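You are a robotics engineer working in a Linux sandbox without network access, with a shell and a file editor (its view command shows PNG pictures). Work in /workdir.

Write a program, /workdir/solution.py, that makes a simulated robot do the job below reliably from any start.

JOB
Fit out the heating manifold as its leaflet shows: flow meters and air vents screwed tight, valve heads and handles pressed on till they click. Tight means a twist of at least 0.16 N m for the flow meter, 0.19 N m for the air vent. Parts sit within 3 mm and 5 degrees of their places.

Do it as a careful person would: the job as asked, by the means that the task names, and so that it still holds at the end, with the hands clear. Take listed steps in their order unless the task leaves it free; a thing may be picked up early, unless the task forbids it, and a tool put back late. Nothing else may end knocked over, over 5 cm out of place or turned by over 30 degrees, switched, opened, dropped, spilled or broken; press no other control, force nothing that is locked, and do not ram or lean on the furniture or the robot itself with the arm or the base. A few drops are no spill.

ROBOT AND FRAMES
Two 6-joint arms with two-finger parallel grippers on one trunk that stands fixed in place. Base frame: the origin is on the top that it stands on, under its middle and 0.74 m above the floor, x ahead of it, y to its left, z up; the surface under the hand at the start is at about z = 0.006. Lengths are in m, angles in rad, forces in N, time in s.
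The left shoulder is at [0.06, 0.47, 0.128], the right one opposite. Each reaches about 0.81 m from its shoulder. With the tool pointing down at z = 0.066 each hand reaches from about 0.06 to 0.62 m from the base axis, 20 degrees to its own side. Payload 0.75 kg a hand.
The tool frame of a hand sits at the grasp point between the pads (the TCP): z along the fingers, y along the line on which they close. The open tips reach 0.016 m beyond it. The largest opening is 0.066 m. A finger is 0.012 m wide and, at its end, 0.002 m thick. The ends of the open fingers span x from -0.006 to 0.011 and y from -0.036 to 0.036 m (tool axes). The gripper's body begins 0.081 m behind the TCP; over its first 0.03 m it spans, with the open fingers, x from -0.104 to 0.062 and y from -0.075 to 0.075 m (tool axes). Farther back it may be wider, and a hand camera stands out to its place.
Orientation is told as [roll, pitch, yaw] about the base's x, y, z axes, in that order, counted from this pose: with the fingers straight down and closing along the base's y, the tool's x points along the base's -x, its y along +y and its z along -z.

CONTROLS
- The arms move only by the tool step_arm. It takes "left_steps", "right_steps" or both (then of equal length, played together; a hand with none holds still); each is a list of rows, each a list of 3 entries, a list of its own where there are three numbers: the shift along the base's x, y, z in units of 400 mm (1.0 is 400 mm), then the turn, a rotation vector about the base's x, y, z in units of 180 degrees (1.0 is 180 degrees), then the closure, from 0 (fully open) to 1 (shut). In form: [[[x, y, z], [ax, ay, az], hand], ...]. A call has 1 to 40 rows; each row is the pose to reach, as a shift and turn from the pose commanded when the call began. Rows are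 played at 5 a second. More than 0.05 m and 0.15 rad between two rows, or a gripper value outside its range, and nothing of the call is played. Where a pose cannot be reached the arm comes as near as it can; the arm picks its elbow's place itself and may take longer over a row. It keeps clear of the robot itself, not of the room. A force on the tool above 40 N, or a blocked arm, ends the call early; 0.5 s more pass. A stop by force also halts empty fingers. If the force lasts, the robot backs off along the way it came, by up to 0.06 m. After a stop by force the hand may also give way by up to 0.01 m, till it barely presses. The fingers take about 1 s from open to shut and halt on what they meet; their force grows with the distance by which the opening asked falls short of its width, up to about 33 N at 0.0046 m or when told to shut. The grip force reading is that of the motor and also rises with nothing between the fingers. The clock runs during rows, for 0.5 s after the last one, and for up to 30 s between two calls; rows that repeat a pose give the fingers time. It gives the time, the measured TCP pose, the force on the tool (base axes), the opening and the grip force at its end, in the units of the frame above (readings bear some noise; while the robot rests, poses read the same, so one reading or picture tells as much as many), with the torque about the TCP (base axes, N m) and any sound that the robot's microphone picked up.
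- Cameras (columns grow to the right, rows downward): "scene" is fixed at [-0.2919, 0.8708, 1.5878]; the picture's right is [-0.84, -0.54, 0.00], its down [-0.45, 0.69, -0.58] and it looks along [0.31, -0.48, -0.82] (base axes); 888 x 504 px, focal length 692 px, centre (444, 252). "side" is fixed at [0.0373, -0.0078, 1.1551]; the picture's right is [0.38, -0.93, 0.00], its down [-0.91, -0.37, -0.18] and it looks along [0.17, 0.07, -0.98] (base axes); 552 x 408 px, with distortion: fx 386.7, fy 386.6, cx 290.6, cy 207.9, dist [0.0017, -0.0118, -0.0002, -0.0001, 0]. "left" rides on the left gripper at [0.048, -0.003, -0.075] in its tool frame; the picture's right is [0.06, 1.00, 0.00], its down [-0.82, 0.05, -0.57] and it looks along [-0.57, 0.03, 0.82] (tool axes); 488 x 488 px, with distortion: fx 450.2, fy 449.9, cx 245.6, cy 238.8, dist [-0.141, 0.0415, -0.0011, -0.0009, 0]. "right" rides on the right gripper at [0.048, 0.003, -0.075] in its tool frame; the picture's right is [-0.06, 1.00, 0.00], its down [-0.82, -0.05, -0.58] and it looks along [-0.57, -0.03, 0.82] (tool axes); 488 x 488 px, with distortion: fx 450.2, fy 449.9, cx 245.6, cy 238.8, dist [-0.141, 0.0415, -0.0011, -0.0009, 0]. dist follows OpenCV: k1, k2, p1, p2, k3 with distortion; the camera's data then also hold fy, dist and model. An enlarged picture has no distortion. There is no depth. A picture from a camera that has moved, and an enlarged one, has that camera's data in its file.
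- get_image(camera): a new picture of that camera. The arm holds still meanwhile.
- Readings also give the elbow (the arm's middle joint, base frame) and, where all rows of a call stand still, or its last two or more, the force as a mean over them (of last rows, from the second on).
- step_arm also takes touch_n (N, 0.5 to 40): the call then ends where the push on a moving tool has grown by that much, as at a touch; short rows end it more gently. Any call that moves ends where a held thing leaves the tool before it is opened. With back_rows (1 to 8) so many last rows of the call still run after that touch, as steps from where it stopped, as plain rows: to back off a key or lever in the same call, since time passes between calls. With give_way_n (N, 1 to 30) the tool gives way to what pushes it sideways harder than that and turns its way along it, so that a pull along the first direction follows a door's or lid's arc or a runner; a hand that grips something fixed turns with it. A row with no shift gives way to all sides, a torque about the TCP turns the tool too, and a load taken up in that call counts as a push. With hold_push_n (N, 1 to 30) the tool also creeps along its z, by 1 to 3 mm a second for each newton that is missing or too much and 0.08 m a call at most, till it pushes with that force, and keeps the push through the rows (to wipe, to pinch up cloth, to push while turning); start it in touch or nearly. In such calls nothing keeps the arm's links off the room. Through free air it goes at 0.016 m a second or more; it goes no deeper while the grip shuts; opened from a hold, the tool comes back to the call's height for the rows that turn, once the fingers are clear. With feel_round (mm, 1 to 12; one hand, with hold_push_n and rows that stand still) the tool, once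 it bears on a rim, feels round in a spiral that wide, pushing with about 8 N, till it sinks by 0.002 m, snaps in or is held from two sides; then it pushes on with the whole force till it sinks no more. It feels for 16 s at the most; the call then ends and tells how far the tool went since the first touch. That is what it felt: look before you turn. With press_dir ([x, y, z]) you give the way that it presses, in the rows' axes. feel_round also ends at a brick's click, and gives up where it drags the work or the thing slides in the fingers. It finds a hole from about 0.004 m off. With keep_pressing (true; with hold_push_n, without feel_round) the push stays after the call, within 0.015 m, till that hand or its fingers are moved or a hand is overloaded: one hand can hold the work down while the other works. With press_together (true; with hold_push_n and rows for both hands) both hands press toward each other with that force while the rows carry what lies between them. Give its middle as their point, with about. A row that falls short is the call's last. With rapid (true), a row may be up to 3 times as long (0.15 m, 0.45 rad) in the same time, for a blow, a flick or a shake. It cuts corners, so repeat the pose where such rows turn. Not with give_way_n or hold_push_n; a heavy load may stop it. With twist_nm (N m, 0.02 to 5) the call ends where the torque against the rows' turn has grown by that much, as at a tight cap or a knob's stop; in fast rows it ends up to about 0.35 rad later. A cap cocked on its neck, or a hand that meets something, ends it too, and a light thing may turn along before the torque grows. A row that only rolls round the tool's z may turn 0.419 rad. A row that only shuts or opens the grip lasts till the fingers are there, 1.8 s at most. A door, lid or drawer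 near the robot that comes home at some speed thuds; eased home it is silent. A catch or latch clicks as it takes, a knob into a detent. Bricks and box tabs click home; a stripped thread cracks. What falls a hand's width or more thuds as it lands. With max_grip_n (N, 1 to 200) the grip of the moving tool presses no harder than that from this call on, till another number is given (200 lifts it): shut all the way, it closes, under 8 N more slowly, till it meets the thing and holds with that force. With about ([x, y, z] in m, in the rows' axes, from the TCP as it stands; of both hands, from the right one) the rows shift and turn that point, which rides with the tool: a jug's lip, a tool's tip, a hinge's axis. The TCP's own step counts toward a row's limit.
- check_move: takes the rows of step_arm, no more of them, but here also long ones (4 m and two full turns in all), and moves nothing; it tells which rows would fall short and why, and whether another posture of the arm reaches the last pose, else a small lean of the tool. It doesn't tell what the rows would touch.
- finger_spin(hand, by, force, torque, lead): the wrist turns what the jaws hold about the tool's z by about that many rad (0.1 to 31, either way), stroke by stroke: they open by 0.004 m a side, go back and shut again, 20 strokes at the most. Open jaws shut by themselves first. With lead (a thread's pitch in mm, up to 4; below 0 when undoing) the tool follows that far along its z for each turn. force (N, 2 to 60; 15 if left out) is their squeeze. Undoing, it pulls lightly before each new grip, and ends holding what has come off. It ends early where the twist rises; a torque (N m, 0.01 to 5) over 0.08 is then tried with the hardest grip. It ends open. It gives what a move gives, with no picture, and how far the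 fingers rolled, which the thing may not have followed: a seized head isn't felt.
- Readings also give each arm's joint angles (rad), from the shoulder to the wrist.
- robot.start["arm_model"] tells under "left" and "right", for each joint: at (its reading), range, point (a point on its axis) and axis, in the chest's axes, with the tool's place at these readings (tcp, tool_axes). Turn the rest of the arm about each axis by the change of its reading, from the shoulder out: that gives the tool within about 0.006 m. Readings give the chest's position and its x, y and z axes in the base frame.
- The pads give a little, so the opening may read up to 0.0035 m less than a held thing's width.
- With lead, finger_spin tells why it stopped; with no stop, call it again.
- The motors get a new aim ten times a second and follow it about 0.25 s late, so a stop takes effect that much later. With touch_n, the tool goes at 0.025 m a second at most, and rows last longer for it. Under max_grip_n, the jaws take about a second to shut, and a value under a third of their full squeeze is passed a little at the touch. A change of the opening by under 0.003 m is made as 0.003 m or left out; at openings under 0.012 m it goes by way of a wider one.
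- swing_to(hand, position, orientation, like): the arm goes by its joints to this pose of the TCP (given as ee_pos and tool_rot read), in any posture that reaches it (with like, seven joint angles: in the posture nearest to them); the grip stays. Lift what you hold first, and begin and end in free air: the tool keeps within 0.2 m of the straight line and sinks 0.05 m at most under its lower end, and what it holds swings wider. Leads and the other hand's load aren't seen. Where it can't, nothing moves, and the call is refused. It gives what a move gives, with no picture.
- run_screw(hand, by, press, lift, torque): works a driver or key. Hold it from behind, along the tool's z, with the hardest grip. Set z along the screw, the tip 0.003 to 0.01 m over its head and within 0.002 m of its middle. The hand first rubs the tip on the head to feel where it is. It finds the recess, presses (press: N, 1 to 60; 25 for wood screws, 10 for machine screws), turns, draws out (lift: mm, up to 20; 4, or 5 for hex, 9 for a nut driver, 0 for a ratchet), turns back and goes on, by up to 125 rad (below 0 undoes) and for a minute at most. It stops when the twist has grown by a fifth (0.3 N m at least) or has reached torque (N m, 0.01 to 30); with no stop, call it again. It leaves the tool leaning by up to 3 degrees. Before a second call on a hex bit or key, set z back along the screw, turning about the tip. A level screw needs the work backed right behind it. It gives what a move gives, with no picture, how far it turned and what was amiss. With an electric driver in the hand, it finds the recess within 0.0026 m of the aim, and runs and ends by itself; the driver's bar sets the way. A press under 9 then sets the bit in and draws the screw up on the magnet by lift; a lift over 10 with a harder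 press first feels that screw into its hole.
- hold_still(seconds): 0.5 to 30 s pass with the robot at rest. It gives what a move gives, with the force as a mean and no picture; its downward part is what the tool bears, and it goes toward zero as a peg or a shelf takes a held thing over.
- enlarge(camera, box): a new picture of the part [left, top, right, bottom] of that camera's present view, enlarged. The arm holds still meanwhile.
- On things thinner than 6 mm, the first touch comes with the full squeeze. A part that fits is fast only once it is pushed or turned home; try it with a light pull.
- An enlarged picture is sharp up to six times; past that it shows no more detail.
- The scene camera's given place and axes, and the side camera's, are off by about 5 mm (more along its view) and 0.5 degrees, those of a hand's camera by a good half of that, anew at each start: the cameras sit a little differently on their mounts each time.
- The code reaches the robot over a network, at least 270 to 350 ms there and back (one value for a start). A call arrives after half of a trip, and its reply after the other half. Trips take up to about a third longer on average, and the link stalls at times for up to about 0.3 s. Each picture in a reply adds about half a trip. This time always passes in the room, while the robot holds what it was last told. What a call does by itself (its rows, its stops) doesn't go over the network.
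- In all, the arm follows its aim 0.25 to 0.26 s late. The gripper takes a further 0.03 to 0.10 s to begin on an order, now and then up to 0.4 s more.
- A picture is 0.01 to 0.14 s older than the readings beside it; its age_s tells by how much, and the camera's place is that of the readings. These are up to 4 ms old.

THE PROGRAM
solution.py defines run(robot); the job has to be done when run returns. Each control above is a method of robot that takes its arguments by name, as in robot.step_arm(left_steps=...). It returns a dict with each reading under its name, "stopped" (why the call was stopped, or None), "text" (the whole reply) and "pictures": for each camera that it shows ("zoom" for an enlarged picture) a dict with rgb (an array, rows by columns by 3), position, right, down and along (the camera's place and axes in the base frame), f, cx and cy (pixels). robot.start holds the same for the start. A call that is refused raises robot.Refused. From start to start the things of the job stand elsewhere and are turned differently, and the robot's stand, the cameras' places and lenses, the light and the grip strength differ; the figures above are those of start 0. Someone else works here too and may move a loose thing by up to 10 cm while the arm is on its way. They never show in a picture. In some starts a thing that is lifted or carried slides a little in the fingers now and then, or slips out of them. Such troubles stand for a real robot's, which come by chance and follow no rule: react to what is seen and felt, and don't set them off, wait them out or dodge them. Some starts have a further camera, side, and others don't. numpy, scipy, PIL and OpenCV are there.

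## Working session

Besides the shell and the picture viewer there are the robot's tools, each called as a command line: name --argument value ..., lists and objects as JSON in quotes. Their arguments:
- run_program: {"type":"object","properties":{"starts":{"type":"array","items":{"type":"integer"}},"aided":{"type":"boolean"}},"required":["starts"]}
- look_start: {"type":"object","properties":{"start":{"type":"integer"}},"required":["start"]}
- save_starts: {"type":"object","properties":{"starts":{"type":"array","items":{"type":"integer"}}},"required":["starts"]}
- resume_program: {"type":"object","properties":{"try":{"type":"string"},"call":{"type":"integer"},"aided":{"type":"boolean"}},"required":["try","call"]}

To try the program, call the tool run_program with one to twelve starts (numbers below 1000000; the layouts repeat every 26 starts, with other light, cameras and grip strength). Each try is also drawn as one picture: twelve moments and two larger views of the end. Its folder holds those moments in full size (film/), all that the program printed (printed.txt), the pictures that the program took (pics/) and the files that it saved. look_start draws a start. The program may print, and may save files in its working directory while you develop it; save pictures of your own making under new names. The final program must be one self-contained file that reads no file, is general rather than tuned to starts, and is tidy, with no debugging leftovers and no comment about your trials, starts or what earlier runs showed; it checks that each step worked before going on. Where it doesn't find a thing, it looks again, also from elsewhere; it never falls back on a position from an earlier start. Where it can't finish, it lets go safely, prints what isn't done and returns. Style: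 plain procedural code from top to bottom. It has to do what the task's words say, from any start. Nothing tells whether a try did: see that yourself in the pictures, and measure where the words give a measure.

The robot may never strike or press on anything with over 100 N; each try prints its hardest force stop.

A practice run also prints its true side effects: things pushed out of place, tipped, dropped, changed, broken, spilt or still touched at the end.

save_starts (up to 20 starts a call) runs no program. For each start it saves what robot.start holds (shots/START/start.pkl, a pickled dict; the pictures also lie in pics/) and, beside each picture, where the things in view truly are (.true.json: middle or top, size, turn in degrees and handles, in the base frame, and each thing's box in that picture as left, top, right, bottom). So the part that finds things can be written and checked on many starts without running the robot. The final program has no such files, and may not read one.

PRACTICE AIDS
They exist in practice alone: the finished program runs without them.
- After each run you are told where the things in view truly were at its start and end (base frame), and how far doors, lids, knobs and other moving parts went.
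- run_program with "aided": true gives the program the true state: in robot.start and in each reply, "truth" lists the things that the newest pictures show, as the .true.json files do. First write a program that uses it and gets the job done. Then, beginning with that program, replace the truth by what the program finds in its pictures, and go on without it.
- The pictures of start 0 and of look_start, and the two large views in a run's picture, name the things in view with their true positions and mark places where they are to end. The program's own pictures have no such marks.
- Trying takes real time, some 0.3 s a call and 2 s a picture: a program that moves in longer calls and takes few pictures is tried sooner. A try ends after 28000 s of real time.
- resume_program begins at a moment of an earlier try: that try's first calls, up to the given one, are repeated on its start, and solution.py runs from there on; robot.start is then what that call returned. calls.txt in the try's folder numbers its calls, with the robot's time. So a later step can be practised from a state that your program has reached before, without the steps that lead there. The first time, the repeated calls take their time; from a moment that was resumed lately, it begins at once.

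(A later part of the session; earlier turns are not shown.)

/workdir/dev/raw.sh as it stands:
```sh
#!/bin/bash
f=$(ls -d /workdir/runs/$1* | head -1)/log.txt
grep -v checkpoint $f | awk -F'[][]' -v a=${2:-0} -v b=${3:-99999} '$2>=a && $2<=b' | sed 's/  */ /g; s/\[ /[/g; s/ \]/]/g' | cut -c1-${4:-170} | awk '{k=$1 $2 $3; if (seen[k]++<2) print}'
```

```bash
cd /workdir && dev/raw.sh 048_start4007 210 223 200; echo; dev/raw.sh 048_start4010 230 244 200; echo;  dev/raw.sh 048_start4005 203 217 200
```

```text
[210] > step_arm {'right_steps': 1} p=[41.6 -87.9 162.2] F=[-0.6, 0.3, 0.9] T=[-0.05, 0.06, -0.07] w=0.0246 ff=29.3 
[211] > step_arm {'right_steps': 2, 'touch_n': 10} p=[42.8 -87.3 158.1] F=[0.5, 1.5, 2.0] T=[-0.07, 0.02, 0.0] w=0.0246 ff=29.3 
[212] > step_arm {'right_steps': 1} p=[42. -88.9 155.5] F=[-0.3, 2.1, 1.7] T=[-0.04, -0.04, -0.06] w=0.0246 ff=29.0 
[213] > step_arm {'right_steps': 1} p=[41.3 -88.8 153.] F=[0.6, 0.9, 1.6] T=[-0.1, 0.02, -0.07] w=0.0246 ff=28.6 
[214] > step_arm {'right_steps': 7, 'touch_n': 4} p=[42.6 -89.6 138.5] F=[1.2, 0.4, 1.0] T=[-0.14, 0.01, -0.02] w=0.0246 ff=29.8 
[214] above [-0.1 -0.7 7.5]
[215] > step_arm {'right_steps': 1} p=[42.4 -89.8 137.5] F=[-0.2, 1.1, 1.7] T=[-0.07, 0.03, -0.03] w=0.0246 ff=29.1 
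[216] > step_arm {'right_steps': 9, 'touch_n': 4} p=[43.3 -88.4 133.8] F=[0.0, 2.7, 5.4] T=[0.05, 0.03, -0.02] w=0.0246 ff=28.9 
[216] touch [0.6 0.5 3.]
[217] > hold_still {'seconds': 0.5} p=[43.3 -88.4 133.8] F=[0.7, 2.3, 5.0] T=[0.03, 0.0, -0.03] w=0.0246 ff=29.0 
[218] > get_image {'camera': 'right'} {'taken': ''} pic 36
[218] truth ('eter', [0.39, 0.07, 0.123], 0) ('eter', [0.389, 0.018, 0.131], 1)
[218] in hand 0.68 400 d [1. 0. -2.] [0. 0.3 -0.1] at [45.3 -76.6 131.6] [-0.2 -0.7]
[219] > step_arm {'right_steps': 3, 'hold_push_n': 5, 'feel_round': 4, 'press_dir': [-0.0035976896232577556, 0.018512398598046025, -0.9998221580498813]} p=[43.5 -87.5 131.4] F=[2.4, 3.5, -1.1] T=[-0.2
[220] > swing_to {'hand': 'right'} p=[43.4 -87.4 131.4] F=[3.5, 5.2, -0.2] T=[-0.16, -0.06, -0.02] w=0.0246 ff=29.5 
[220] felt [0.4 -0.7 0.3]
[221] > hold_still {'seconds': 0.5} p=[43.4 -87.4 131.4] F=[2.4, 5.2, -1.6] T=[-0.11, -0.11, -0.02] w=0.0246 ff=28.6 
[222] > get_image {'camera': 'right'} {'taken': ''} pic 37
[222] truth ('eter', [0.39, 0.07, 0.123], 0) ('eter', [0.39, 0.02, 0.129], 0)
[222] in hand 0.73 203 d [0. -0.1 0.8] [0.1 1.2 -0.3] at [45.6 -74.9 129.1] [-0.5 0.3]
[222] rests [0.6 0.1 0.1] [-0.5 0.3]
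[223] > step_arm {'right_steps': 1} p=[43.1 -87.9 130.5] F=[0.5, 0.3, -0.3] T=[-0.04, 0.01, 0.0] w=0.0363 ff=0.0 

[230] > step_arm {'left_steps': 1} p=[44.6 -74.6 153.8] F=[0.9, 0.7, 0.9] T=[-0.02, 0.0, -0.05] w=0.034 ff=0.0 
[231] > step_arm {'left_steps': 7} p=[44.8 -74.9 134.9] F=[6.5, -7.1, 1.5] T=[0.06, 0.01, -0.09] w=0.034 ff=0.1 
[232] > step_arm {'left_steps': 1, 'max_grip_n': 14} p=[44.9 -74.4 133.4] F=[-0.5, 1.6, -0.8] T=[0.0, -0.05, -0.07] w=0.025 ff=11.4 
[233] > step_arm {'left_steps': 1} p=[44.7 -74. 133.3] F=[3.1, -2.8, 3.2] T=[-0.03, 0.03, -0.09] w=0.025 ff=12.7 
[234] > step_arm {'left_steps': 3} p=[46. -74.3 133.8] F=[2.9, -1.7, 0.5] T=[0.1, 0.24, 0.11] w=0.0252 ff=12.5 
[234] twist 0.8 0.094 0.0 False [46. -74.3 133.8] 0.0252
[235] > step_arm {'left_steps': 7} p=[45.5 -76.3 133.4] F=[-1.5, 3.1, 0.8] T=[-0.23, 0.03, 0.09] w=0.0251 ff=12.2 
[235] twist 3.4 0.1 0.006 False [45.5 -76.3 133.4] 0.0251
[236] > step_arm {'left_steps': 5} p=[44.9 -75.4 132.5] F=[2.7, -1.5, 0.0] T=[-0.19, 0.0, 0.05] w=0.025 ff=12.2 
[236] twist 5.2 0.06 -0.034 False [44.9 -75.4 132.5] 0.025
[237] > step_arm {'left_steps': 1} p=[43.6 -74. 131.9] F=[-1.8, 1.5, 0.1] T=[0.02, -0.07, 0.08] w=0.034 ff=0.1 
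[238] > step_arm {'left_steps': 6} p=[43.9 -74.7 150.5] F=[-4.2, 5.4, -2.0] T=[-0.01, -0.07, -0.07] w=0.034 ff=0.0 
[239] > step_arm {'left_steps': 14} p=[35.2 -93.2 144.8] F=[7.1, -12.6, -12.7] T=[-0.04, 0.17, -0.63] w=0.0357 ff=5.3 
[240] > step_arm {'left_steps': 2} p=[35.7 -92.2 145.5] F=[3.5, -6.2, 1.2] T=[0.06, 0.0, -0.07] w=0.034 ff=0.0 STOPPED stopped in row 2 (left hand): the force on the tool passed its limit at 40 N (the
[241] > swing_to {'hand': 'left'} p=[34.8 -90. 144.1] F=[12.5, -20.7, 0.0] T=[-0.06, 0.05, -0.17] w=0.0347 ff=2.2 
[242] > step_arm {'left_steps': 9} p=[46.6 -61.6 137.] F=[7.2, -9.6, 1.9] T=[0.0, 0.06, -0.06] w=0.034 ff=0.0 
[243] > step_arm {'left_steps': 1} p=[47.1 -68.5 140.3] F=[-1.8, 4.3, -1.9] T=[0.03, 0.0, -0.05] w=0.034 ff=0.1 
[244] > step_arm {'left_steps': 1} p=[45. -73.9 140.5] F=[0.7, -0.3, 1.3] T=[0.04, -0.05, -0.1] w=0.034 ff=0.0 

[203] > step_arm {'left_steps': 7} p=[45.3 -75.5 131.] F=[3.8, -3.0, 3.0] T=[-0.13, 0.09, 0.05] w=0.0252 ff=12.4 
[203] twist 7.8 0.06 -0.025 False [45.3 -75.5 131.] 0.0252
[204] > step_arm {'left_steps': 7} p=[43.6 -74.5 129.8] F=[-2.4, 4.0, 0.0] T=[-0.27, 0.01, 0.1] w=0.0252 ff=12.3 
[204] twist 10.4 0.118 0.033 False [43.6 -74.5 129.8] 0.0252
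[205] > step_arm {'left_steps': 1} p=[43. -74.5 129.2] F=[2.3, -2.0, 1.7] T=[0.05, -0.02, 0.04] w=0.0332 ff=0.1 
[206] > step_arm {'left_steps': 7} p=[42.2 -74.7 152.8] F=[-4.8, 9.7, -3.3] T=[-0.03, -0.08, -0.01] w=0.0332 ff=0.0 
[207] > step_arm {'left_steps': 14} p=[42.2 -75.9 153.4] F=[-2.8, 3.0, -0.6] T=[0.08, 0.0, -0.01] w=0.0332 ff=0.1 
[208] > step_arm {'left_steps': 1} p=[42.9 -75.7 145.3] F=[6.5, -12.0, 3.1] T=[0.04, 0.03, 0.1] w=0.0332 ff=0.0 
[209] > step_arm {'left_steps': 1} p=[44.6 -73.9 149.8] F=[0.3, -0.8, -3.4] T=[-0.06, -0.02, 0.05] w=0.0332 ff=0.0 
[210] > step_arm {'left_steps': 1} p=[45. -74. 151.9] F=[0.2, 0.3, -2.7] T=[-0.06, -0.02, -0.07] w=0.0332 ff=0.1 
[211] > step_arm {'left_steps': 8} p=[45.2 -74.3 141.1] F=[5.0, -8.0, 1.3] T=[0.04, 0.05, -0.06] w=0.0332 ff=0.1 
[212] > step_arm {'left_steps': 1} p=[45.3 -73.9 139.4] F=[3.0, -3.3, 2.0] T=[0.04, 0.03, -0.06] w=0.0332 ff=0.0 
[213] > step_arm {'left_steps': 1} p=[44.4 -73.1 139.1] F=[-6.2, 9.3, -3.6] T=[-0.09, -0.08, -0.03] w=0.0332 ff=0.1 
[214] > step_arm {'left_steps': 1} p=[46. -74.3 137.6] F=[-6.7, 9.0, -2.7] T=[-0.03, -0.02, 0.03] w=0.0332 ff=0.1 
[215] > step_arm {'left_steps': 1} p=[45.4 -74.6 131.] F=[7.2, -9.6, 2.2] T=[0.06, 0.02, -0.07] w=0.0332 ff=0.0 
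[215] not there
[216] > step_arm {'left_steps': 1, 'max_grip_n': 200} p=[45.2 -74.6 131.2] F=[6.2, -8.0, 1.3] T=[-0.03, -0.02, -0.08] w=0.0372 ff=0.2 
[217] > step_arm {'left_steps': 8} p=[42.9 -72.7 171.1] F=[6.4, -10.0, 1.6] T=[0.08, 0.0, 0.06] w=0.0372 ff=0.0 
[217] SEAT flow meter loose
```

```bash
cd /workdir && ls && cat src/l_fasten.py
```

```text
build.py
dev
exp
pics
runs
shots
solution.py
src
start0
tmp
# ---------------------------------------------------------------- fitting parts

# How far above its perch a part is clear of its seat, and how far above it when it stands on the seat's rim.
CLEAR = {"flow meter": 0.018, "air vent": 0.003, "valve head": 0.0105, "red handle": 0.009, "blue handle": 0.009}
RIM = {"flow meter": 0.0025, "air vent": 0.003, "valve head": 0.006, "red handle": 0.008, "blue handle": 0.008}
# For screwed parts: the twist to reach (N m), the height of the fingertips above the part's middle, the width there.
THREADS = {"flow meter": (0.16, -0.003, 0.0266), "air vent": (0.19, 0.008, 0.034)}
THREAD_RUN = 6 * np.pi  # about how far they turn till they are down
# For pressed parts: the height of the top above the part's middle.
TOP = {"valve head": 0.0275, "red handle": 0.005, "blue handle": 0.005}


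def mark_fast(seat, how):
    seat.state = "fast"
    print(f"One {seat.kind} {how}.")


def mark_empty(seat):
    note('seat is empty')
    seat.state, S.last_seen = "empty", seat.pose[:3, 3]


def upright_tool(hand, seat):
    """The tool pose, turned as little as may be, that puts the held part on the seat's perch."""
    part = S.arms[hand].held
    pose = tool_now(hand) @ part.grip
    if is_handle(part.kind):
        rot = max(turned_about_axis(part.kind, seat.pose)[:, :3, :3], key=lambda rot: rot[:, 0] @ pose[:3, 0])
    else:
        rot = turn(unit(np.cross(pose[:3, 2], Z)) * angle_between(pose[:3, 2], Z)) @ pose[:3, :3]
    return frame(rot, perch_of(seat)[:3, 3]) @ invert(part.grip)


def rests_on(seat, pose, leeway=0.002):
    """Whether a part in this pose has gone onto or into the seat."""
    off = carry(pose, -0.015 * Z) - carry(perch_of(seat), -0.015 * Z)
    return length(off[:2]) < 0.01 and -0.005 - PERCH[seat.kind] < off[2] < leeway and pose[2, 2] > 0.98


def feel_in(hand):
    """Feel round under a light push till the held part sinks in."""
    play(hand, [S.arms[hand].aim] * 3, hold_push_n=5, feel_round=4, press_dir=(S.manifold[:3, :3] @ -Z).tolist())


def lower_onto(hand, seat):
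    """From above the seat, lower the held part till it touches; gives whether the arm can."""
    part, clear, rim = S.arms[hand].held, CLEAR[seat.kind], RIM[seat.kind]
    for height in (clear + 0.012, clear + 0.006):
        goal, foot = upright_tool(hand, seat), carry(part.grip, -0.02 * Z)
        if rate_puts(hand, part.width, goal[None])[0][0] < 0:
            note('no longer fits')
            return False
        feel_to(hand, shift(height * Z) @ goal, 0.008, 10, 0.005)
        if height > clear + 0.01 and not look_in_hand(hand):
            return False
    settle(hand, shift(height * Z) @ goal, 0.001, 5, foot)
    if clear > rim + 0.005 and feel_to(hand, shift((rim + 0.005) * Z) @ goal, 0.004, 4, 0.005) < 0.006:
        settle(hand, shift((rim + 0.005) * Z) @ goal, 0.001, 5, foot)
    note('above', np.round(off_perch(hand, seat) * 1000, 1))
    checkpoint('above seat')
    feel_to(hand, shift(-0.005 * Z) @ goal, 0.002, 4, rim + 0.009)
    note('touch', np.round(off_perch(hand, seat) * 1000, 1))
    return True


def draw_off(hand, seat):
    """Lift the held part off the seat with a light pull; gives whether it came, else the hand goes back."""
    start = tool_now(hand)
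    if feel_to(hand, shift((CLEAR[seat.kind] + 0.02) * Z) @ start, 0.005, 10, 0.008) < CLEAR[seat.kind] + 0.012:
        return True
    note('caught')
    glide(hand, start, 0.005)
    return False


def set_on_seat(hand):
    """Set the held part on a seat and let go of it; if that fails, it stays in the hand."""
    part, S.heard = S.arms[hand].held, []
    for _ in range(4):
        way = way_to_seat(hand, part.kind, part.grip)
        if not (way and way.merit > 0.6 and travel(hand, way.joints[0]) and look_in_hand(hand)):
            return
        note('to seat', np.round(way.seat.pose[:2, 3], 3), round(way.merit, 2), np.round(way.joints[2], 2))
        if lower_onto(hand, way.seat):
            if look_in_hand(hand) and not rests_on(way.seat, tool_now(hand) @ part.grip):
                feel_in(hand)
                note('felt', np.round(off_perch(hand, way.seat) * 1000, 1))
                look_in_hand(hand)
            pose, clicked = tool_now(hand) @ part.grip, part.kind in TOP and "snap" in S.heard
            if still_held(hand) and (clicked or rests_on(way.seat, pose) or not draw_off(hand, way.seat)):
                note('rests', np.round(off_perch(hand, way.seat) * 1000, 1), np.round(np.degrees(pose[:2, 2]), 1))
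                if pose[2, 2] < 0.997 and not clicked:
                    settle(hand, shift(pose[:3, 2] * [-0.025, -0.025, 0]) @ tool_now(hand), 0.001, 3)
                way.seat.state, way.seat.turned = "loose", 0.0
                if clicked:
                    mark_fast(way.seat, "clicked home")
                let_go(hand)
                return
        if not still_held(hand):
            return


def way_from_above(seat, tips, opening, headings):
    """The hand, tool pose and postures for working on a seat from straight above, leaning only for want of reach."""
    ways = []
    for hand, lean in product(HANDS, (0, 0.04, 0.08, 0.13)):
        side = np.cross(Z, unit((carry(S.arms[hand].base, shoulder(hand)) - tips) * [1, 1, 0]))
        tools = np.array([spin(lean * side, tips) @ pointing(tips + FINGER[0, 0] * Z, heading) for heading in headings])
        hovers = shift(0.04 * Z) @ spin(0.15 * (lean > 0) * side, tips) @ tools
        merits, postures = rate_paths(hand, np.stack([hovers, tools], 1), opening, obstacles(seat), 0.0005)
        ways += [Record(merit=merit - 5 * lean, hand=hand, tool=tool, joints=joints)
                 for merit, tool, joints in zip(merits, tools, postures) if merit > 0]
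    return ways


def seen_on_seat(view, seat):
    """The pose in which the view clearly shows the seat's part on or near it, or None."""
    solids, blockers = SHAPES[seat.kind], fixtures(seat)
    shifts = np.array(list(product(STEPS[9:-9], STEPS[9:-9], STEPS[::3] + 0.009)))
    leaning = np.array([perch_of(seat) @ spin(np.array([x, y, 0]), -0.015 * Z)
                        for x, y in product((0, -0.12, 0.12), repeat=2)])
    fits = [fit_outline([view], solids, start, [0.003] * 3 + [0.06] * 3, CLOSE_REACHES, 0.0015, blockers)
            for start in [perch_of(seat), seat.pose] + likely_poses(view, solids, leaning, shifts, blockers, 7)]
    fit = max(fits, key=lambda fit: fit.share * fit.count ** 0.3)
    note('on seat', round(fit.share, 2), fit.count, np.round((fit.pose - seat.pose)[:3, 3] * 1000, 1), np.round(np.degrees(turn_of(fit.pose @ invert(seat.pose))), 1))
    note(*keep(view, placed(SHAPES[seat.kind], fit.pose), 'seat'))
    return fit.pose if fit.share > 0.5 and fit.count > 80 else None


def come_from_above(seat, way, opening):
    """Bring the hand over the seat; gives the part's pose, or None if the hand is not there or the part is amiss."""
    if not arrive(way.hand, way.joints[0], opening):
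        return None
    pose = seen_on_seat(look(way.hand), seat)
    if pose is None or rests_on(seat, pose, 0.008):
        return perch_of(seat) if pose is None else pose
    note('amiss')
    S.parts.append(Record(kind=seat.kind, pose=pose, sure=True, failures=0))
    seat.state = "empty"
    return None


def go_back_up(way):
    now = joints_now(way.hand)
    follow(way.hand, between(now, np.append(way.joints[0, :5], now[5])), 0.01)


def roll(hand, by):
    """Turn the tool about its own z, clockwise as seen from behind; gives the twist against that."""
    aim, count = S.arms[hand].aim, int(abs(by) / 0.4) + 1
    reply = play(hand, [aim @ spin(angle * Z) for angle in np.linspace(0, by, count + 1)[1:]])
    return -read_pose(hand, reply)[:3, 2] @ reply[hand + "_ft_torque"]


def room_to_roll(hand):
    return 2.6 - SIDE[hand] * joints_now(hand)[5]


def tips_at(hand, joints):
    return (tool_at(hand, joints) @ shift(FINGER[0, 0] * Z))[..., :3, 3]


def pushing_aims(hand, forces):
    """Aims with which the fingertips push down with these forces.

    Each joint is aimed past its place by as much as it will yield, so that the tips do not stray sideways.
    """
    joints, aimed = joints_now(hand), solve_linkage(hand, S.arms[hand].aim, bend_now(hand))
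    yielding = (tips_at(hand, joints) - tips_at(hand, joints + 1e-5 * np.eye(6)))[:, 2] / 1e-5 / STIFFNESS
    return list(linkage(hand, aimed + np.outer(forces, yielding))[0])


def rolled_as_now(way):
    return way.tool @ spin(turn_of(invert(way.tool) @ tool_now(way.hand))[2] * Z)


def run_down(seat, way, opening):
    """Stroke by stroke, run the part down its thread with a light grip, then tighten it with a firm one."""
    hand, (needed, _, width) = way.hand, THREADS[seat.kind]
    twist, friction, firm = 0.0, None, False
    for _ in range(7):
        # The open fingers go back higher up, where they pass over the neighbours.
        set_opening(hand, opening)
        glide(hand, shift(0.018 * Z) @ rolled_as_now(way), 0.008)
        roll(hand, room_to_roll(hand) - 5.2)
        goal = rolled_as_now(way)
        settle(hand, shift(0.016 * Z) @ goal, 0.0015, 3)
        glide(hand, goal, 0.004)
        settle(hand, goal, 0.0012, 4)
        if length((tool_now(hand) - goal)[:3, 3]) > 0.006:
            note('not there')
            return
        set_opening(hand, 0, max_grip_n=200 if firm else 14)
        if grip_width(hand) < 0.005:
            mark_empty(seat)
        if abs(grip_width(hand) - width) > 0.006:
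            return
        if seat.turned < 0.4 * THREAD_RUN:
            play(hand, pushing_aims(hand, [4]))
        while room_to_roll(hand) > 0.3:
            step = np.clip((1.8 * needed - twist) / 0.7, 0.05, 0.4) if firm else 0.8 if friction is None else 2.6
            step = min(step, room_to_roll(hand))
            reading = roll(hand, step)
            friction = min(reading, 0.1) if friction is None else friction
            seat.turned, twist = seat.turned + step, reading - friction
            note('twist', round(seat.turned, 1), round(reading, 3), round(twist, 3), firm, np.round(tool_now(hand)[:3, 3] * 1000, 1), grip_width(hand))
            if twist > 1.6 * needed:
                if seat.turned > 0.6 * THREAD_RUN:
                    mark_fast(seat, f"is tight at {twist:.2f} N m")
                else:  # it binds before it is down
                    roll(hand, -0.4)
                    seat.turned -= 0.4
                return
            if not firm and (twist > 0.07 or seat.turned > 0.8 * THREAD_RUN):
                firm = True
                set_opening(hand, 0, max_grip_n=200)


def screw_tight(seat):
    """Take the part that stands on the seat from above and screw it in."""
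    _, height, width = THREADS[seat.kind]
    opening, tips = width + 0.007, seat.pose[:3, 3] + (height + 0.001) * Z
    ways = way_from_above(seat, tips, opening, CIRCLE)
    way = max(ways, key=lambda way: way.merit - 0.03 * SIDE[way.hand] * way.joints[1, 5], default=None)
    if not way or come_from_above(seat, way, opening + 0.008) is None:
        return
    note('screw', way.hand, round(way.merit, 2), np.round(way.joints[1], 2))
    run_down(seat, way, opening)
    set_opening(way.hand, opening + 0.004, max_grip_n=200)
    go_back_up(way)


def bear_down(hand, seat, lean):
    """Press with the touching fingertips, harder and harder, till it clicks; meanwhile undo the part's lean."""
    wanted, aside, forces = tips_at(hand, joints_now(hand)) - lean, np.zeros(3), (7, *range(11, 36, 3))
    for force, aim in zip(forces, pushing_aims(hand, forces)):
        for _ in range(4):
            stopped = play(hand, [shift(S.manifold[:3, :3] @ aside) @ aim] * 2)["stopped"]
            tips = tips_at(hand, joints_now(hand))
            note('pressed', force, np.round((tips - wanted) * 1000, 1), np.round(aside[:2] * 1000, 1), S.last[hand + "_wrist_force"], S.heard)
            if "snap" in S.heard:
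                mark_fast(seat, "clicked home")
            elif tips[2] < seat.pose[2, 3] + TOP[seat.kind] - 0.007:
                mark_empty(seat)
            if stopped or seat.state != "loose":
                return
            miss = (wanted - tips) * [1, 1, 0]
            aside = np.clip(aside + np.clip(0.7 * miss, -0.002, 0.002), -0.012, 0.012)
            if length(miss) < 0.001 or force < 10:
                break


def press_home(seat):
    """Set the fingertips on the top of the part and press it straight down."""
    top = TOP[seat.kind] * Z
    ways = way_from_above(seat, carry(seat.pose, top), 0.01, CIRCLE[::18] if is_handle(seat.kind) else CIRCLE)
    way = max(ways, key=lambda way: way.merit, default=None)
    pose = way and come_from_above(seat, way, 0.03)
    if pose is None:
        return
    lean = (carry(pose, top) - carry(seat.pose, top)) * [1, 1, 0]
    hand, goal = way.hand, shift(lean) @ way.tool @ shift(-PAD_X * X)
    set_opening(hand, 0.008)
    glide(hand, shift(0.016 * Z) @ goal, 0.008)
    settle(hand, shift(0.016 * Z) @ goal, 0.001, 4, FINGER[0, 0] * Z)
    feel_to(hand, shift(-0.003 * Z) @ goal, 0.003, 3, 0.009)
    note('top', np.round((tool_now(hand) - goal)[:3, 3] * 1000, 1))
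    touching = S.arms[hand].aim
    bear_down(hand, seat, lean * (0 if is_handle(seat.kind) else 0.6))
    play(hand, list(straight(S.arms[hand].aim, touching, 0.02)[1:]))
    go_back_up(way)
    note('after press', set_opening(hand, 0.03) or seen_on_seat(look(hand), seat) is None)
```

```bash
cd /workdir && cat src/m_run.py && cat build.py && cat dev/log.sh dev/raw.sh
```

```text
# ---------------------------------------------------------------- the job

def move_part(parts, direct):
    """Take one of these parts and set it on a seat, or lay it by for a better grip; gives whether there was a way."""
    choice = choose_pick(parts, direct) if parts else None
    if choice:
        part, hand, way = choice
        if pick_up(hand, part, way):
            if look_in_hand(hand) and direct and abs(grip_width(hand) + 0.002 - SITES[part.kind][0][0]) < 0.003:
                set_on_seat(hand)
            rid_hand(hand)
    return bool(choice)


def hemmed_in(part):
    """Whether the parts that get fitted before this one would leave no good way to take it."""
    rank = list(HOMES).index
    fitted = [seat for seat in S.seats if rank(seat.kind) <= rank(part.kind)]
    waiting = [other for other in S.parts if other is not part and rank(other.kind) >= rank(part.kind)]
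    solids = fixtures() + solids_of(fitted + waiting)
    merit = max((way.merit for hand, site in product(HANDS, SITES[part.kind])
                 for way in ways_to_pick(hand, part, site, solids).values()), default=0)
    note('later', part.kind, np.round(part.pose[:3, 3] * 1000), round(merit, 2))
    return merit < 1.2


def clear_ahead():
    """Move the parts that lie in tight places to the free bench, while there is room to reach them."""
    for _ in range(16):
        tight = [part for part in S.parts if length(part.pose[:2, 3] * [1, 0.6]) < 0.16 and hemmed_in(part)]
        if not any(move_part([part], False) for part in sorted(tight, key=lambda part: part.failures)):
            return
        find_parts()


def next_step(kind):
    """Make a loose part of this kind fast, else bring one nearer to a seat; gives whether there was a way."""
    for seat in S.seats:
        if seat.state == "loose":
            (screw_tight if kind in THREADS else press_home)(seat)
            note('SEAT', kind, seat.state)
            return True
    find_parts()
    return move_part([part for part in S.parts if part.kind == kind], True)


def fit_all(kind):
    """Put parts of this kind on all of their seats and make each fast; gives whether that worked."""
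    seats, fresh_looks = [seat for seat in S.seats if seat.kind == kind], 0
    for _ in range(16 + 6 * len(seats)):
        checkpoint('next')
        if all(seat.state == "fast" for seat in seats) or fresh_looks > 2:
            break
        try:
            for hand in HANDS:
                rid_hand(hand)
            if not next_step(kind):
                note('look afresh')
                S.parts, S.views, fresh_looks = [], [], fresh_looks + 1
        except S.robot.Refused as refusal:
            print("The robot refused a move:", refusal)
            for hand in HANDS:
                relax(hand)
    return all(seat.state == "fast" for seat in seats)


def look_over_seats():
    """See that the parts made fast are still on their seats; a seat that is plainly bare is marked so."""
    def shares(seat):
        fits = [fit_outline([view], SHAPES[seat.kind], seat.pose, [0.002] * 3 + [0.03] * 3, (5, 3, 2, 2), 0.0015,
                            fixtures(seat)) for view in S.views]
        return [fit.share for fit in fits if fit.count > 120]

    S.views = []
    for seat in [seat for seat in S.seats if seat.state == "fast"]:
        stations = stations_round(seat.pose[:3, 3] + 0.03 * Z) if max(shares(seat), default=0) < 0.5 else []
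        while stations and max(shares(seat), default=0) < 0.5:
            look_from(*stations.pop(0))
        note('over', seat.kind, np.round(seat.pose[:2, 3] * 1000), np.round(shares(seat), 2))
        if max(shares(seat), default=1) < 0.4:
            mark_empty(seat)


def fit_out():
    """Do the steps in the leaflet's order, each only once those before it are done."""
    if not get_bearings():
        print("The manifold could not be made out.")
        return
    notice(S.views)
    find_parts()
    checkpoint('surveyed')
    clear_ahead()
    for _ in range(2 * len(HOMES)):
        due = [seat.kind for seat in S.seats if seat.state != "fast"]
        if not (due and fit_all(due[0])):
            return
        look_over_seats()


def withdraw():
    """Leave both hands empty and clear of the work."""
    for hand in HANDS:
        if S.manifold is not None:
            rid_hand(hand)
            park(hand)


def run(robot):
    wake(robot)
    for stage in (fit_out, withdraw):
        try:
            stage()
        except robot.Refused as refusal:
            print("The robot refused a move:", refusal)
    for seat in S.seats:
        if seat.state != "fast":
            print(f"Not done: one {seat.kind} is {'not fitted' if seat.state == 'empty' else 'still loose'}.")


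"""build.py [exp]: concatenates src into solution.py; with a name, appends the dev harness and exp/NAME.py"""
import glob,sys,re
core=''.join(open(f).read() for f in sorted(glob.glob('/workdir/src/[a-w]_*.py')))
if len(sys.argv)>1:
    out=core+open('/workdir/src/x_dev.py').read()+''.join(open(f'/workdir/exp/{n}.py').read() for n in sys.argv[1:])
else:
    out=''.join(l for l in core.splitlines(True) if not re.match(r'\s*(note|checkpoint)\(',l)).rstrip()+'\n'
open('/workdir/solution.py','w').write(out); compile(out,'solution.py','exec'); print(len(out.splitlines()),'lines')
#!/bin/bash
# log.sh RUNPREFIX [from] [to] [pattern-to-drop]
f=$(ls -d /workdir/runs/$1* | head -1)/log.txt
grep -v '  > ' $f | grep -v checkpoint | awk -F'[][]' -v a=${2:-0} -v b=${3:-99999} '$2>=a && $2<=b' | grep -Ev "\] (${4:-sight|gauge})" | sed 's/  */ /g; s/\[ /[/g; s/ \]/]/g' | cut -c1-150 | awk '{k=$1 $2 $3; if (seen[k]++<1 || $2=="found") print}'
#!/bin/bash
f=$(ls -d /workdir/runs/$1* | head -1)/log.txt
grep -v checkpoint $f | awk -F'[][]' -v a=${2:-0} -v b=${3:-99999} '$2>=a && $2<=b' | sed 's/  */ /g; s/\[ /[/g; s/ \]/]/g' | cut -c1-${4:-170} | awk '{k=$1 $2 $3; if (seen[k]++<2) print}'
```

```bash
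cd /workdir && ls runs | tail -14; d=$(ls -d runs/048*3004* | head -1); echo $d; dev/raw.sh $(basename $d) 196 240 220
```

```text
047_start4020
047_start59
048_start3001
048_start3004
048_start4001
048_start4002
048_start4003
048_start4004
048_start4005
048_start4007
048_start4008
048_start4010
048_start57
048_start59
runs/048_start3004
[196] > hold_still {'seconds': 0.5} p=[-177.7 -201.7 86.5] F=[-1.1, -3.6, -2.2] T=[-0.08, 0.05, 0.0] w=0.0414 ff=29.8 
[197] > get_image {'camera': 'right'} {'taken': ''} pic 43
[197] in hand 0.48 471 d [-4. 0.3 15.8] [-0. 0. -0.2] at [-179. -198.8 44.3] [57.3 -0.5]
[198] > step_arm {'right_steps': 1} p=[-176.5 -200.7 85.7] F=[-0.3, 1.3, 2.0] T=[-0.08, 0.03, 0.01] w=0.0414 ff=30.0 
[199] > step_arm {'right_steps': 4, 'touch_n': 5} p=[-177.1 -202.1 72.1] F=[0.7, 0.5, 1.3] T=[-0.06, 0.1, -0.04] w=0.0414 ff=30.1 
[200] > step_arm {'right_steps': 1} p=[-178.2 -202.4 64.3] F=[0.6, 0.1, 1.3] T=[-0.07, -0.03, 0.01] w=0.0414 ff=30.2 
[201] > step_arm {'right_steps': 1} p=[-178.5 -202.7 59.8] F=[0.2, 0.6, 2.2] T=[-0.03, -0.02, -0.03] w=0.0414 ff=30.4 
[202] > step_arm {'right_steps': 5, 'touch_n': 3} p=[-178.8 -202.7 52.9] F=[-0.6, 1.4, 1.4] T=[-0.07, -0.05, -0.02] w=0.0414 ff=29.8 
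[202] laid [0. 0.5 -5.7]
[203] > step_arm {'right_steps': 1} p=[-178.9 -202.4 52.5] F=[-0.2, 0.9, 2.4] T=[-0.07, 0.06, -0.08] w=0.0534 ff=0.1 
[204] > step_arm {'right_steps': 8} p=[-180. -204.1 87.] F=[1.8, -0.3, -3.3] T=[0.1, 0.01, -0.03] w=0.0534 ff=0.1 
[204] later valve head [-110. 163. 20.] 1.53
[204] later flow meter [116. -139. 13.] 1.91
[204] choose flow meter [-181. -78. 13.] [0.51 -0.86 0.] right 0.0266 [1.178 1. 0.003 0.008] pick 1.86 seat 1.77 total 3.63 28
[205] > step_arm {'right_steps': 1} p=[-179.9 -203.2 87.9] F=[0.0, 0.7, -2.9] T=[-0.08, -0.02, 0.0] w=0.0423 ff=0.1 
[206] > step_arm {'right_steps': 11} p=[-173.6 -93.5 74.6] F=[-0.6, -0.6, 1.5] T=[0.03, -0.07, -0.02] w=0.0423 ff=0.0 
[207] > hold_still {'seconds': 0.5} p=[-173.9 -93.5 73.8] F=[-1.5, 1.2, 1.8] T=[-0.03, -0.02, -0.02] w=0.0423 ff=0.1 
[208] > get_image {'camera': 'right'} {'taken': ''} pic 44
[208] close 0.75 240 2.01 9.7 [-0.3 -0.7 0.2] [-0.8 -0.5 -0.2]
[209] > step_arm {'right_steps': 1} p=[-173.5 -93.7 71.7] F=[0.2, -1.0, 0.6] T=[-0.06, 0.03, 0.02] w=0.0423 ff=0.1 
[210] > step_arm {'right_steps': 8, 'touch_n': 10} p=[-178. -80.5 35.6] F=[0.5, -0.8, 2.6] T=[-0.05, 0.03, 0.04] w=0.0423 ff=0.1 
[211] > step_arm {'right_steps': 1} p=[-179.6 -80. 33.2] F=[0.4, -0.6, 1.2] T=[-0.01, 0.04, 0.04] w=0.0423 ff=0.1 
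[212] > step_arm {'right_steps': 1} p=[-180. -79. 30.3] F=[0.7, 1.1, 1.4] T=[-0.07, 0.08, 0.05] w=0.0423 ff=0.0 
[213] > step_arm {'right_steps': 5, 'touch_n': 8} p=[-182.6 -75.9 22.6] F=[0.9, 0.1, 2.2] T=[-0.01, 0.07, -0.03] w=0.0423 ff=0.1 
[213] at grasp [-1.5 -0.4 -0.3]
[214] > step_arm {'right_steps': 1, 'max_grip_n': 200} p=[-183.5 -75.9 22.2] F=[-1.2, -2.9, 4.3] T=[0.11, 0.01, -0.02] w=0.0243 ff=29.7 
[215] > step_arm {'right_steps': 2} p=[-183.8 -76.5 22.4] F=[0.7, 1.7, -3.0] T=[0.03, -0.01, 0.03] w=0.0243 ff=30.0 
[216] > step_arm {'right_steps': 11, 'touch_n': 22} p=[-186.3 -77.4 77.4] F=[-0.3, 0.3, -4.0] T=[0.04, -0.03, -0.01] w=0.0243 ff=29.8 
[217] > hold_still {'seconds': 0.5} p=[-186.1 -77.1 77.8] F=[-0.1, -0.7, -4.4] T=[0.06, -0.01, -0.02] w=0.0243 ff=29.8 
[218] > get_image {'camera': 'right'} {'taken': ''} pic 45
[218] in hand 0.67 389 d [0.9 0.1 -0.6] [0. -0.6 0.] at [-183.9 -81.3 69.1] [28.9 -49.4]
[219] > step_arm {'right_steps': 38} p=[-254.8 -244.2 82.6] F=[1.0, 0.4, 0.1] T=[-0.04, 0.02, 0.01] w=0.0 ff=24.0 STOPPED stopped in row 6 (right hand): the held thing left the tool; the commanded pose is now the 
[220] > swing_to {'hand': 'right'} p=[-254.7 -244.2 82.6] F=[0.7, -1.0, -0.5] T=[-0.07, 0.02, 0.01] w=0.0 ff=24.0 
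[220] lost []
[221] > step_arm {'right_steps': 16} p=[-250.1 -226.8 187.6] F=[-1.3, -4.3, -2.5] T=[0.12, 0.03, 0.0] w=0.0 ff=23.7 
[222] > step_arm {'right_steps': 1} p=[-250.1 -226.3 187.5] F=[-0.7, -1.8, -0.4] T=[-0.06, 0.04, 0.06] w=0.066 ff=0.1 
[223] > hold_still {'seconds': 0.5} p=[-250. -226. 187.4] F=[-0.4, -1.3, -0.8] T=[-0.05, 0.05, 0.05] w=0.066 ff=0.2 
[224] > get_image {'camera': 'right'} {'taken': ''} pic 46
[224] found air vent [-211. -105. 16.] [0.94 -0.34 0.04] 1.93 0.63 19
[225] > step_arm {'right_steps': 13} p=[-242.8 -325.8 170.2] F=[0.6, 2.4, 2.3] T=[0.0, 0.05, -0.02] w=0.066 ff=0.1 
[226] > hold_still {'seconds': 0.5} p=[-242.9 -326. 170.] F=[-0.2, 3.3, 2.0] T=[-0.01, 0.03, -0.08] w=0.066 ff=0.1 
[227] > get_image {'camera': 'right'} {'taken': ''} pic 47
[228] > step_arm {'right_steps': 21} p=[-188.7 -146.6 139.9] F=[-2.1, -4.7, -0.8] T=[-0.05, -0.04, -0.08] w=0.066 ff=0.0 
[229] > hold_still {'seconds': 0.5} p=[-188.6 -146.4 140.2] F=[-2.0, -4.5, -1.4] T=[-0.07, -0.05, -0.07] w=0.066 ff=0.1 
[230] > get_image {'camera': 'right'} {'taken': ''} pic 48
[231] > step_arm {'right_steps': 13} p=[113.7 -287.5 245.1] F=[-0.4, 0.8, -3.1] T=[0.0, 0.08, 0.09] w=0.066 ff=0.1 
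[232] > hold_still {'seconds': 0.5} p=[114.1 -287.6 246.1] F=[-0.1, -0.2, -3.1] T=[0.02, 0.03, 0.04] w=0.066 ff=0.1 
[233] > get_image {'camera': 'right'} {'taken': ''} pic 49
[234] > step_arm {'right_steps': 11} p=[-91.2 -294.6 308.4] F=[3.7, 1.4, 2.5] T=[0.0, -0.07, -0.01] w=0.066 ff=0.0 
[235] > hold_still {'seconds': 0.5} p=[-91.4 -294.6 308.2] F=[3.2, 1.0, 2.6] T=[0.02, -0.06, 0.03] w=0.066 ff=0.1 
[236] > get_image {'camera': 'right'} {'taken': ''} pic 50
[236] found flow meter [-275. -197. 13.] [0.29 -0.96 -0.] 1.69 0.71 47
[236] choose flow meter [116. -139. 13.] [-0.97 -0.24 0.] right 0.0266 [1.702 0. 0.002 0.006] pick 1.91 seat -9 total 2.33 5
[237] > step_arm {'right_steps': 1} p=[-92.4 -294.9 307.7] F=[3.3, 0.8, 3.3] T=[-0.01, 0.04, 0.06] w=0.0429 ff=0.1 
[238] > step_arm {'right_steps': 13} p=[120.4 -134.8 81.3] F=[-3.8, -2.8, 0.2] T=[-0.09, 0.04, -0.02] w=0.0429 ff=0.0 
[239] > hold_still {'seconds': 0.5} p=[120.7 -134.7 81.2] F=[-3.7, -2.4, -0.6] T=[-0.12, 0.02, -0.03] w=0.0429 ff=0.1 
[240] > get_image {'camera': 'right'} {'taken': ''} pic 51
[240] close 0.64 289 1.87 12.0 [-0.2 0.1 -1.] [-0.1 0.3 -0.3]
```

```bash
cd /workdir && cat src/k_hold.py
```

```text
# ---------------------------------------------------------------- taking and carrying parts

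def find_in_hand(view, kind, grip, opening):
    """The fit of a held part that may have slid between the pads or pivoted on them; its pose is in the tool frame."""
    def merit(fit):
        moved = invert(view.tool @ grip) @ fit.pose
        return fit.share * fit.count ** 0.3 / (1 + 14 * length(moved[:3, 3]) + 0.15 * length(turn_of(moved)))

    view, axes = Record(**{**vars(view), "free": view.whole}), view.tool[:3, :3]
    fingers = [box((-0.012, 0.014), sorted(side * (opening / 2 + np.array([0.002, 0.03]))), (-0.05, 0.016))
               for side in (-1, 1)]
    blockers = placed(fingers, view.tool) + fixtures()
    swung = view.tool @ shift(grip[:3, 3]) @ frame(about(1, np.linspace(-0.6, 0.6, 21))) @ frame(grip[:3, :3])
    starts = likely_poses(view, SHAPES[kind], swung, np.array(list(product(STEPS, [0], STEPS))) @ axes.T, blockers, 7)
    doubt = (0.003, 0.0007, 0.003, 0.015, 0.1, 0.015)
    fit = max((fit_outline([view], SHAPES[kind], start, doubt, CLOSE_REACHES, 0.0012, blockers, axes)
               for start in [view.tool @ grip] + starts), key=merit)
    fit.pose = invert(view.tool) @ fit.pose
    return fit


def still_held(hand):
    """Whether the fingers hold something; if they have lost their part, it is looked for."""
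    if grip_width(hand) > 0.004:
        return True
    note('lost', S.heard[-1:])
    if S.arms[hand].held:
        print(f"The {S.arms[hand].held.kind} slipped out of the fingers; looking for it.")
        S.arms[hand].held, S.last_seen = None, tool_now(hand)[:3, 3]
    return False


def look_in_hand(hand):
    """See how the part sits in the fingers; gives whether it was made out or is merely hidden."""
    part, view = S.arms[hand].held, look(hand)
    if not still_held(hand):
        return False
    fit = find_in_hand(view, part.kind, part.grip, grip_width(hand))
    note('in hand', round(fit.share, 2), fit.count, 'd', np.round((fit.pose - part.grip)[:3, 3] * 1000, 1), np.round(np.degrees(np.cross(part.grip[:3, 2], fit.pose[:3, 2])), 1), 'at', np.round((view.tool @ fit.pose)[:3, 3] * 1000, 1), np.round(np.degrees((view.tool @ fit.pose)[:2, 2]), 1))
    note(*keep(view, placed(SHAPES[part.kind], view.tool @ fit.pose), 'held'))
    slid = length((fit.pose - part.grip)[:3, 3])
    in_sight = fit.count > 60 + 6000 * slid
    made_out = in_sight and fit.share > min(0.3 + 15 * slid, 0.45)
    if made_out:
        part.grip = fit.pose
    return made_out or not in_sight


def check_place(view, part):
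    """Fit the part anew in a close view; gives whether it and its neighbours lie as they were thought to."""
    weigh_tints(view)
    old, count = part.pose, len(S.parts)
    fit = refit_part(part.kind, old, [view])
    note('close', round(fit.share, 2), fit.count, round(fit.odds, 2), round(fit.area, 1), np.round((fit.pose - old)[:3, 3] * 1000, 1), np.round(np.degrees(turn_of(fit.pose @ invert(old))), 1))
    note(*keep(view, placed(SHAPES[part.kind], fit.pose), 'close'))
    S.views, S.last_seen, part.pose = [view], old[:3, 3], fit.pose
    there = fit.share > (0.35 if fit.odds > 0.3 or fit.area < 2 else 0.6)
    still = length((fit.pose - old)[:3, 3]) < 0.008 and length(turn_of(fit.pose @ invert(old))) < 0.15
    part.sure = still or fit.sure
    if not there:
        strike_off(part)
    notice([view])
    return there and still and len(S.parts) == count


def pick_up(hand, part, way):
    """Take the part; gives whether it is in the hand."""
    arm, old = S.arms[hand], part.pose
    part.failures += 1
    if not (arrive(hand, way.joints[0], way.opening) and check_place(look(hand), part)):
        return False
    goal = part.pose @ invert(old) @ way.tool
    near = goal @ shift(-0.012 * Z)
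    if feel_to(hand, near, 0.01, 10, 0.004) < 0.008:
        settle(hand, near, 0.0012, 4)
        if 0.002 < feel_to(hand, goal, 0.004, 8, 0.003) < 0.009:
            settle(hand, goal, 0.0012, 2)
    miss = (invert(goal) @ tool_now(hand))[:3, 3]
    note('at grasp', np.round(miss * 1000, 1))
    if miss[2] > -0.006:
        set_opening(hand, 0, max_grip_n=200)
    if miss[2] > -0.006 and grip_width(hand) > 0.004:
        part.grip, part.width = invert(tool_now(hand)) @ part.pose, way.width
        part.grip[1, 3] = (invert(goal) @ part.pose)[1, 3]
        strike_off(part)
        arm.held, S.views = part, []
        if lift_out(hand):
            return still_held(hand)
        arm.held = None
        S.parts.append(part)
    set_opening(hand, way.opening)
    glide(hand, goal @ shift(-0.055 * Z), 0.01)
    return False


def let_go(hand):
    """Open the fingers and back them away from the part."""
    set_opening(hand, opening_for(grip_width(hand), 0.012))
    S.arms[hand].held = None
    glide(hand, tool_now(hand) @ shift(-0.04 * Z), 0.01)


def set_down(hand, goal):
    """Lower the held part till it touches the bench, which should be with the tool at goal."""
    if feel_to(hand, shift(0.012 * Z) @ goal, 0.008, 5, 0.006) < 0.006:
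        settle(hand, shift(0.008 * Z) @ goal, 0.002, 2)
        feel_to(hand, shift(-0.003 * Z) @ goal, 0.003, 3, 0.006)
    S.last_seen = (tool_now(hand) @ S.arms[hand].held.grip)[:3, 3]


def lay_by(hand):
    """Leave the held part on the free bench so that it can be taken anew."""
    part = S.arms[hand].held
    way = way_to_lay_by(hand, part.kind, part.grip, part.width, lay_bys(part.kind))
    if not (way and travel(hand, way.joints[0])):
        return
    note('lay by', np.round(way.pose[:3, 3] * 1000), np.round(way.pose[:3, 2], 2), round(way.merit, 2))
    look_in_hand(hand)
    if still_held(hand):
        goal = min(way.pose @ invert(turned_about_axis(part.kind, part.grip)),
                   key=lambda tool: length(turn_of(tool @ invert(way.tool))))
        if length(turn_of(goal @ invert(way.tool))) > 0.25:
            note('lay by anew')
            return
        set_down(hand, goal)
        pose = tool_now(hand) @ invert(goal) @ way.pose
        if pose[2, 3] > way.pose[2, 3] + 0.01:
            note('spot is blocked')
            S.blocked.append(rod(way.pose[:3, 3], pose[:3, 3], 0.05))
            glide(hand, shift(0.05 * Z) @ tool_now(hand), 0.01)
            return
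        note('laid', np.round((pose - way.pose)[:3, 3] * 1000, 1))
        yaw = turn_of(pose @ invert(way.pose))[2]
        part.pose = frame(about(2, yaw) @ way.pose[:3, :3], (*pose[:2, 3], way.pose[2, 3]))
        part.failures = 0
        S.parts.append(part)
        let_go(hand)


def rid_hand(hand):
    """Free the hand of its part: lay it by, else set it down any way up, else lower it where it is."""
    arm = S.arms[hand]
    for _ in range(3):
        if arm.held and still_held(hand):
            lay_by(hand)
    if arm.held and still_held(hand):
        way = way_to_set_down(hand)
        note('set down', way and np.round(way.tool[:3, 3] * 1000))
        if way and travel(hand, way.joints[0]):
            set_down(hand, way.tool)
        else:
            tool = tool_now(hand)
            set_down(hand, shift(-carry(tool, load_balls(hand)[:, :3])[:, 2].min() * Z) @ tool)
        let_go(hand)
```

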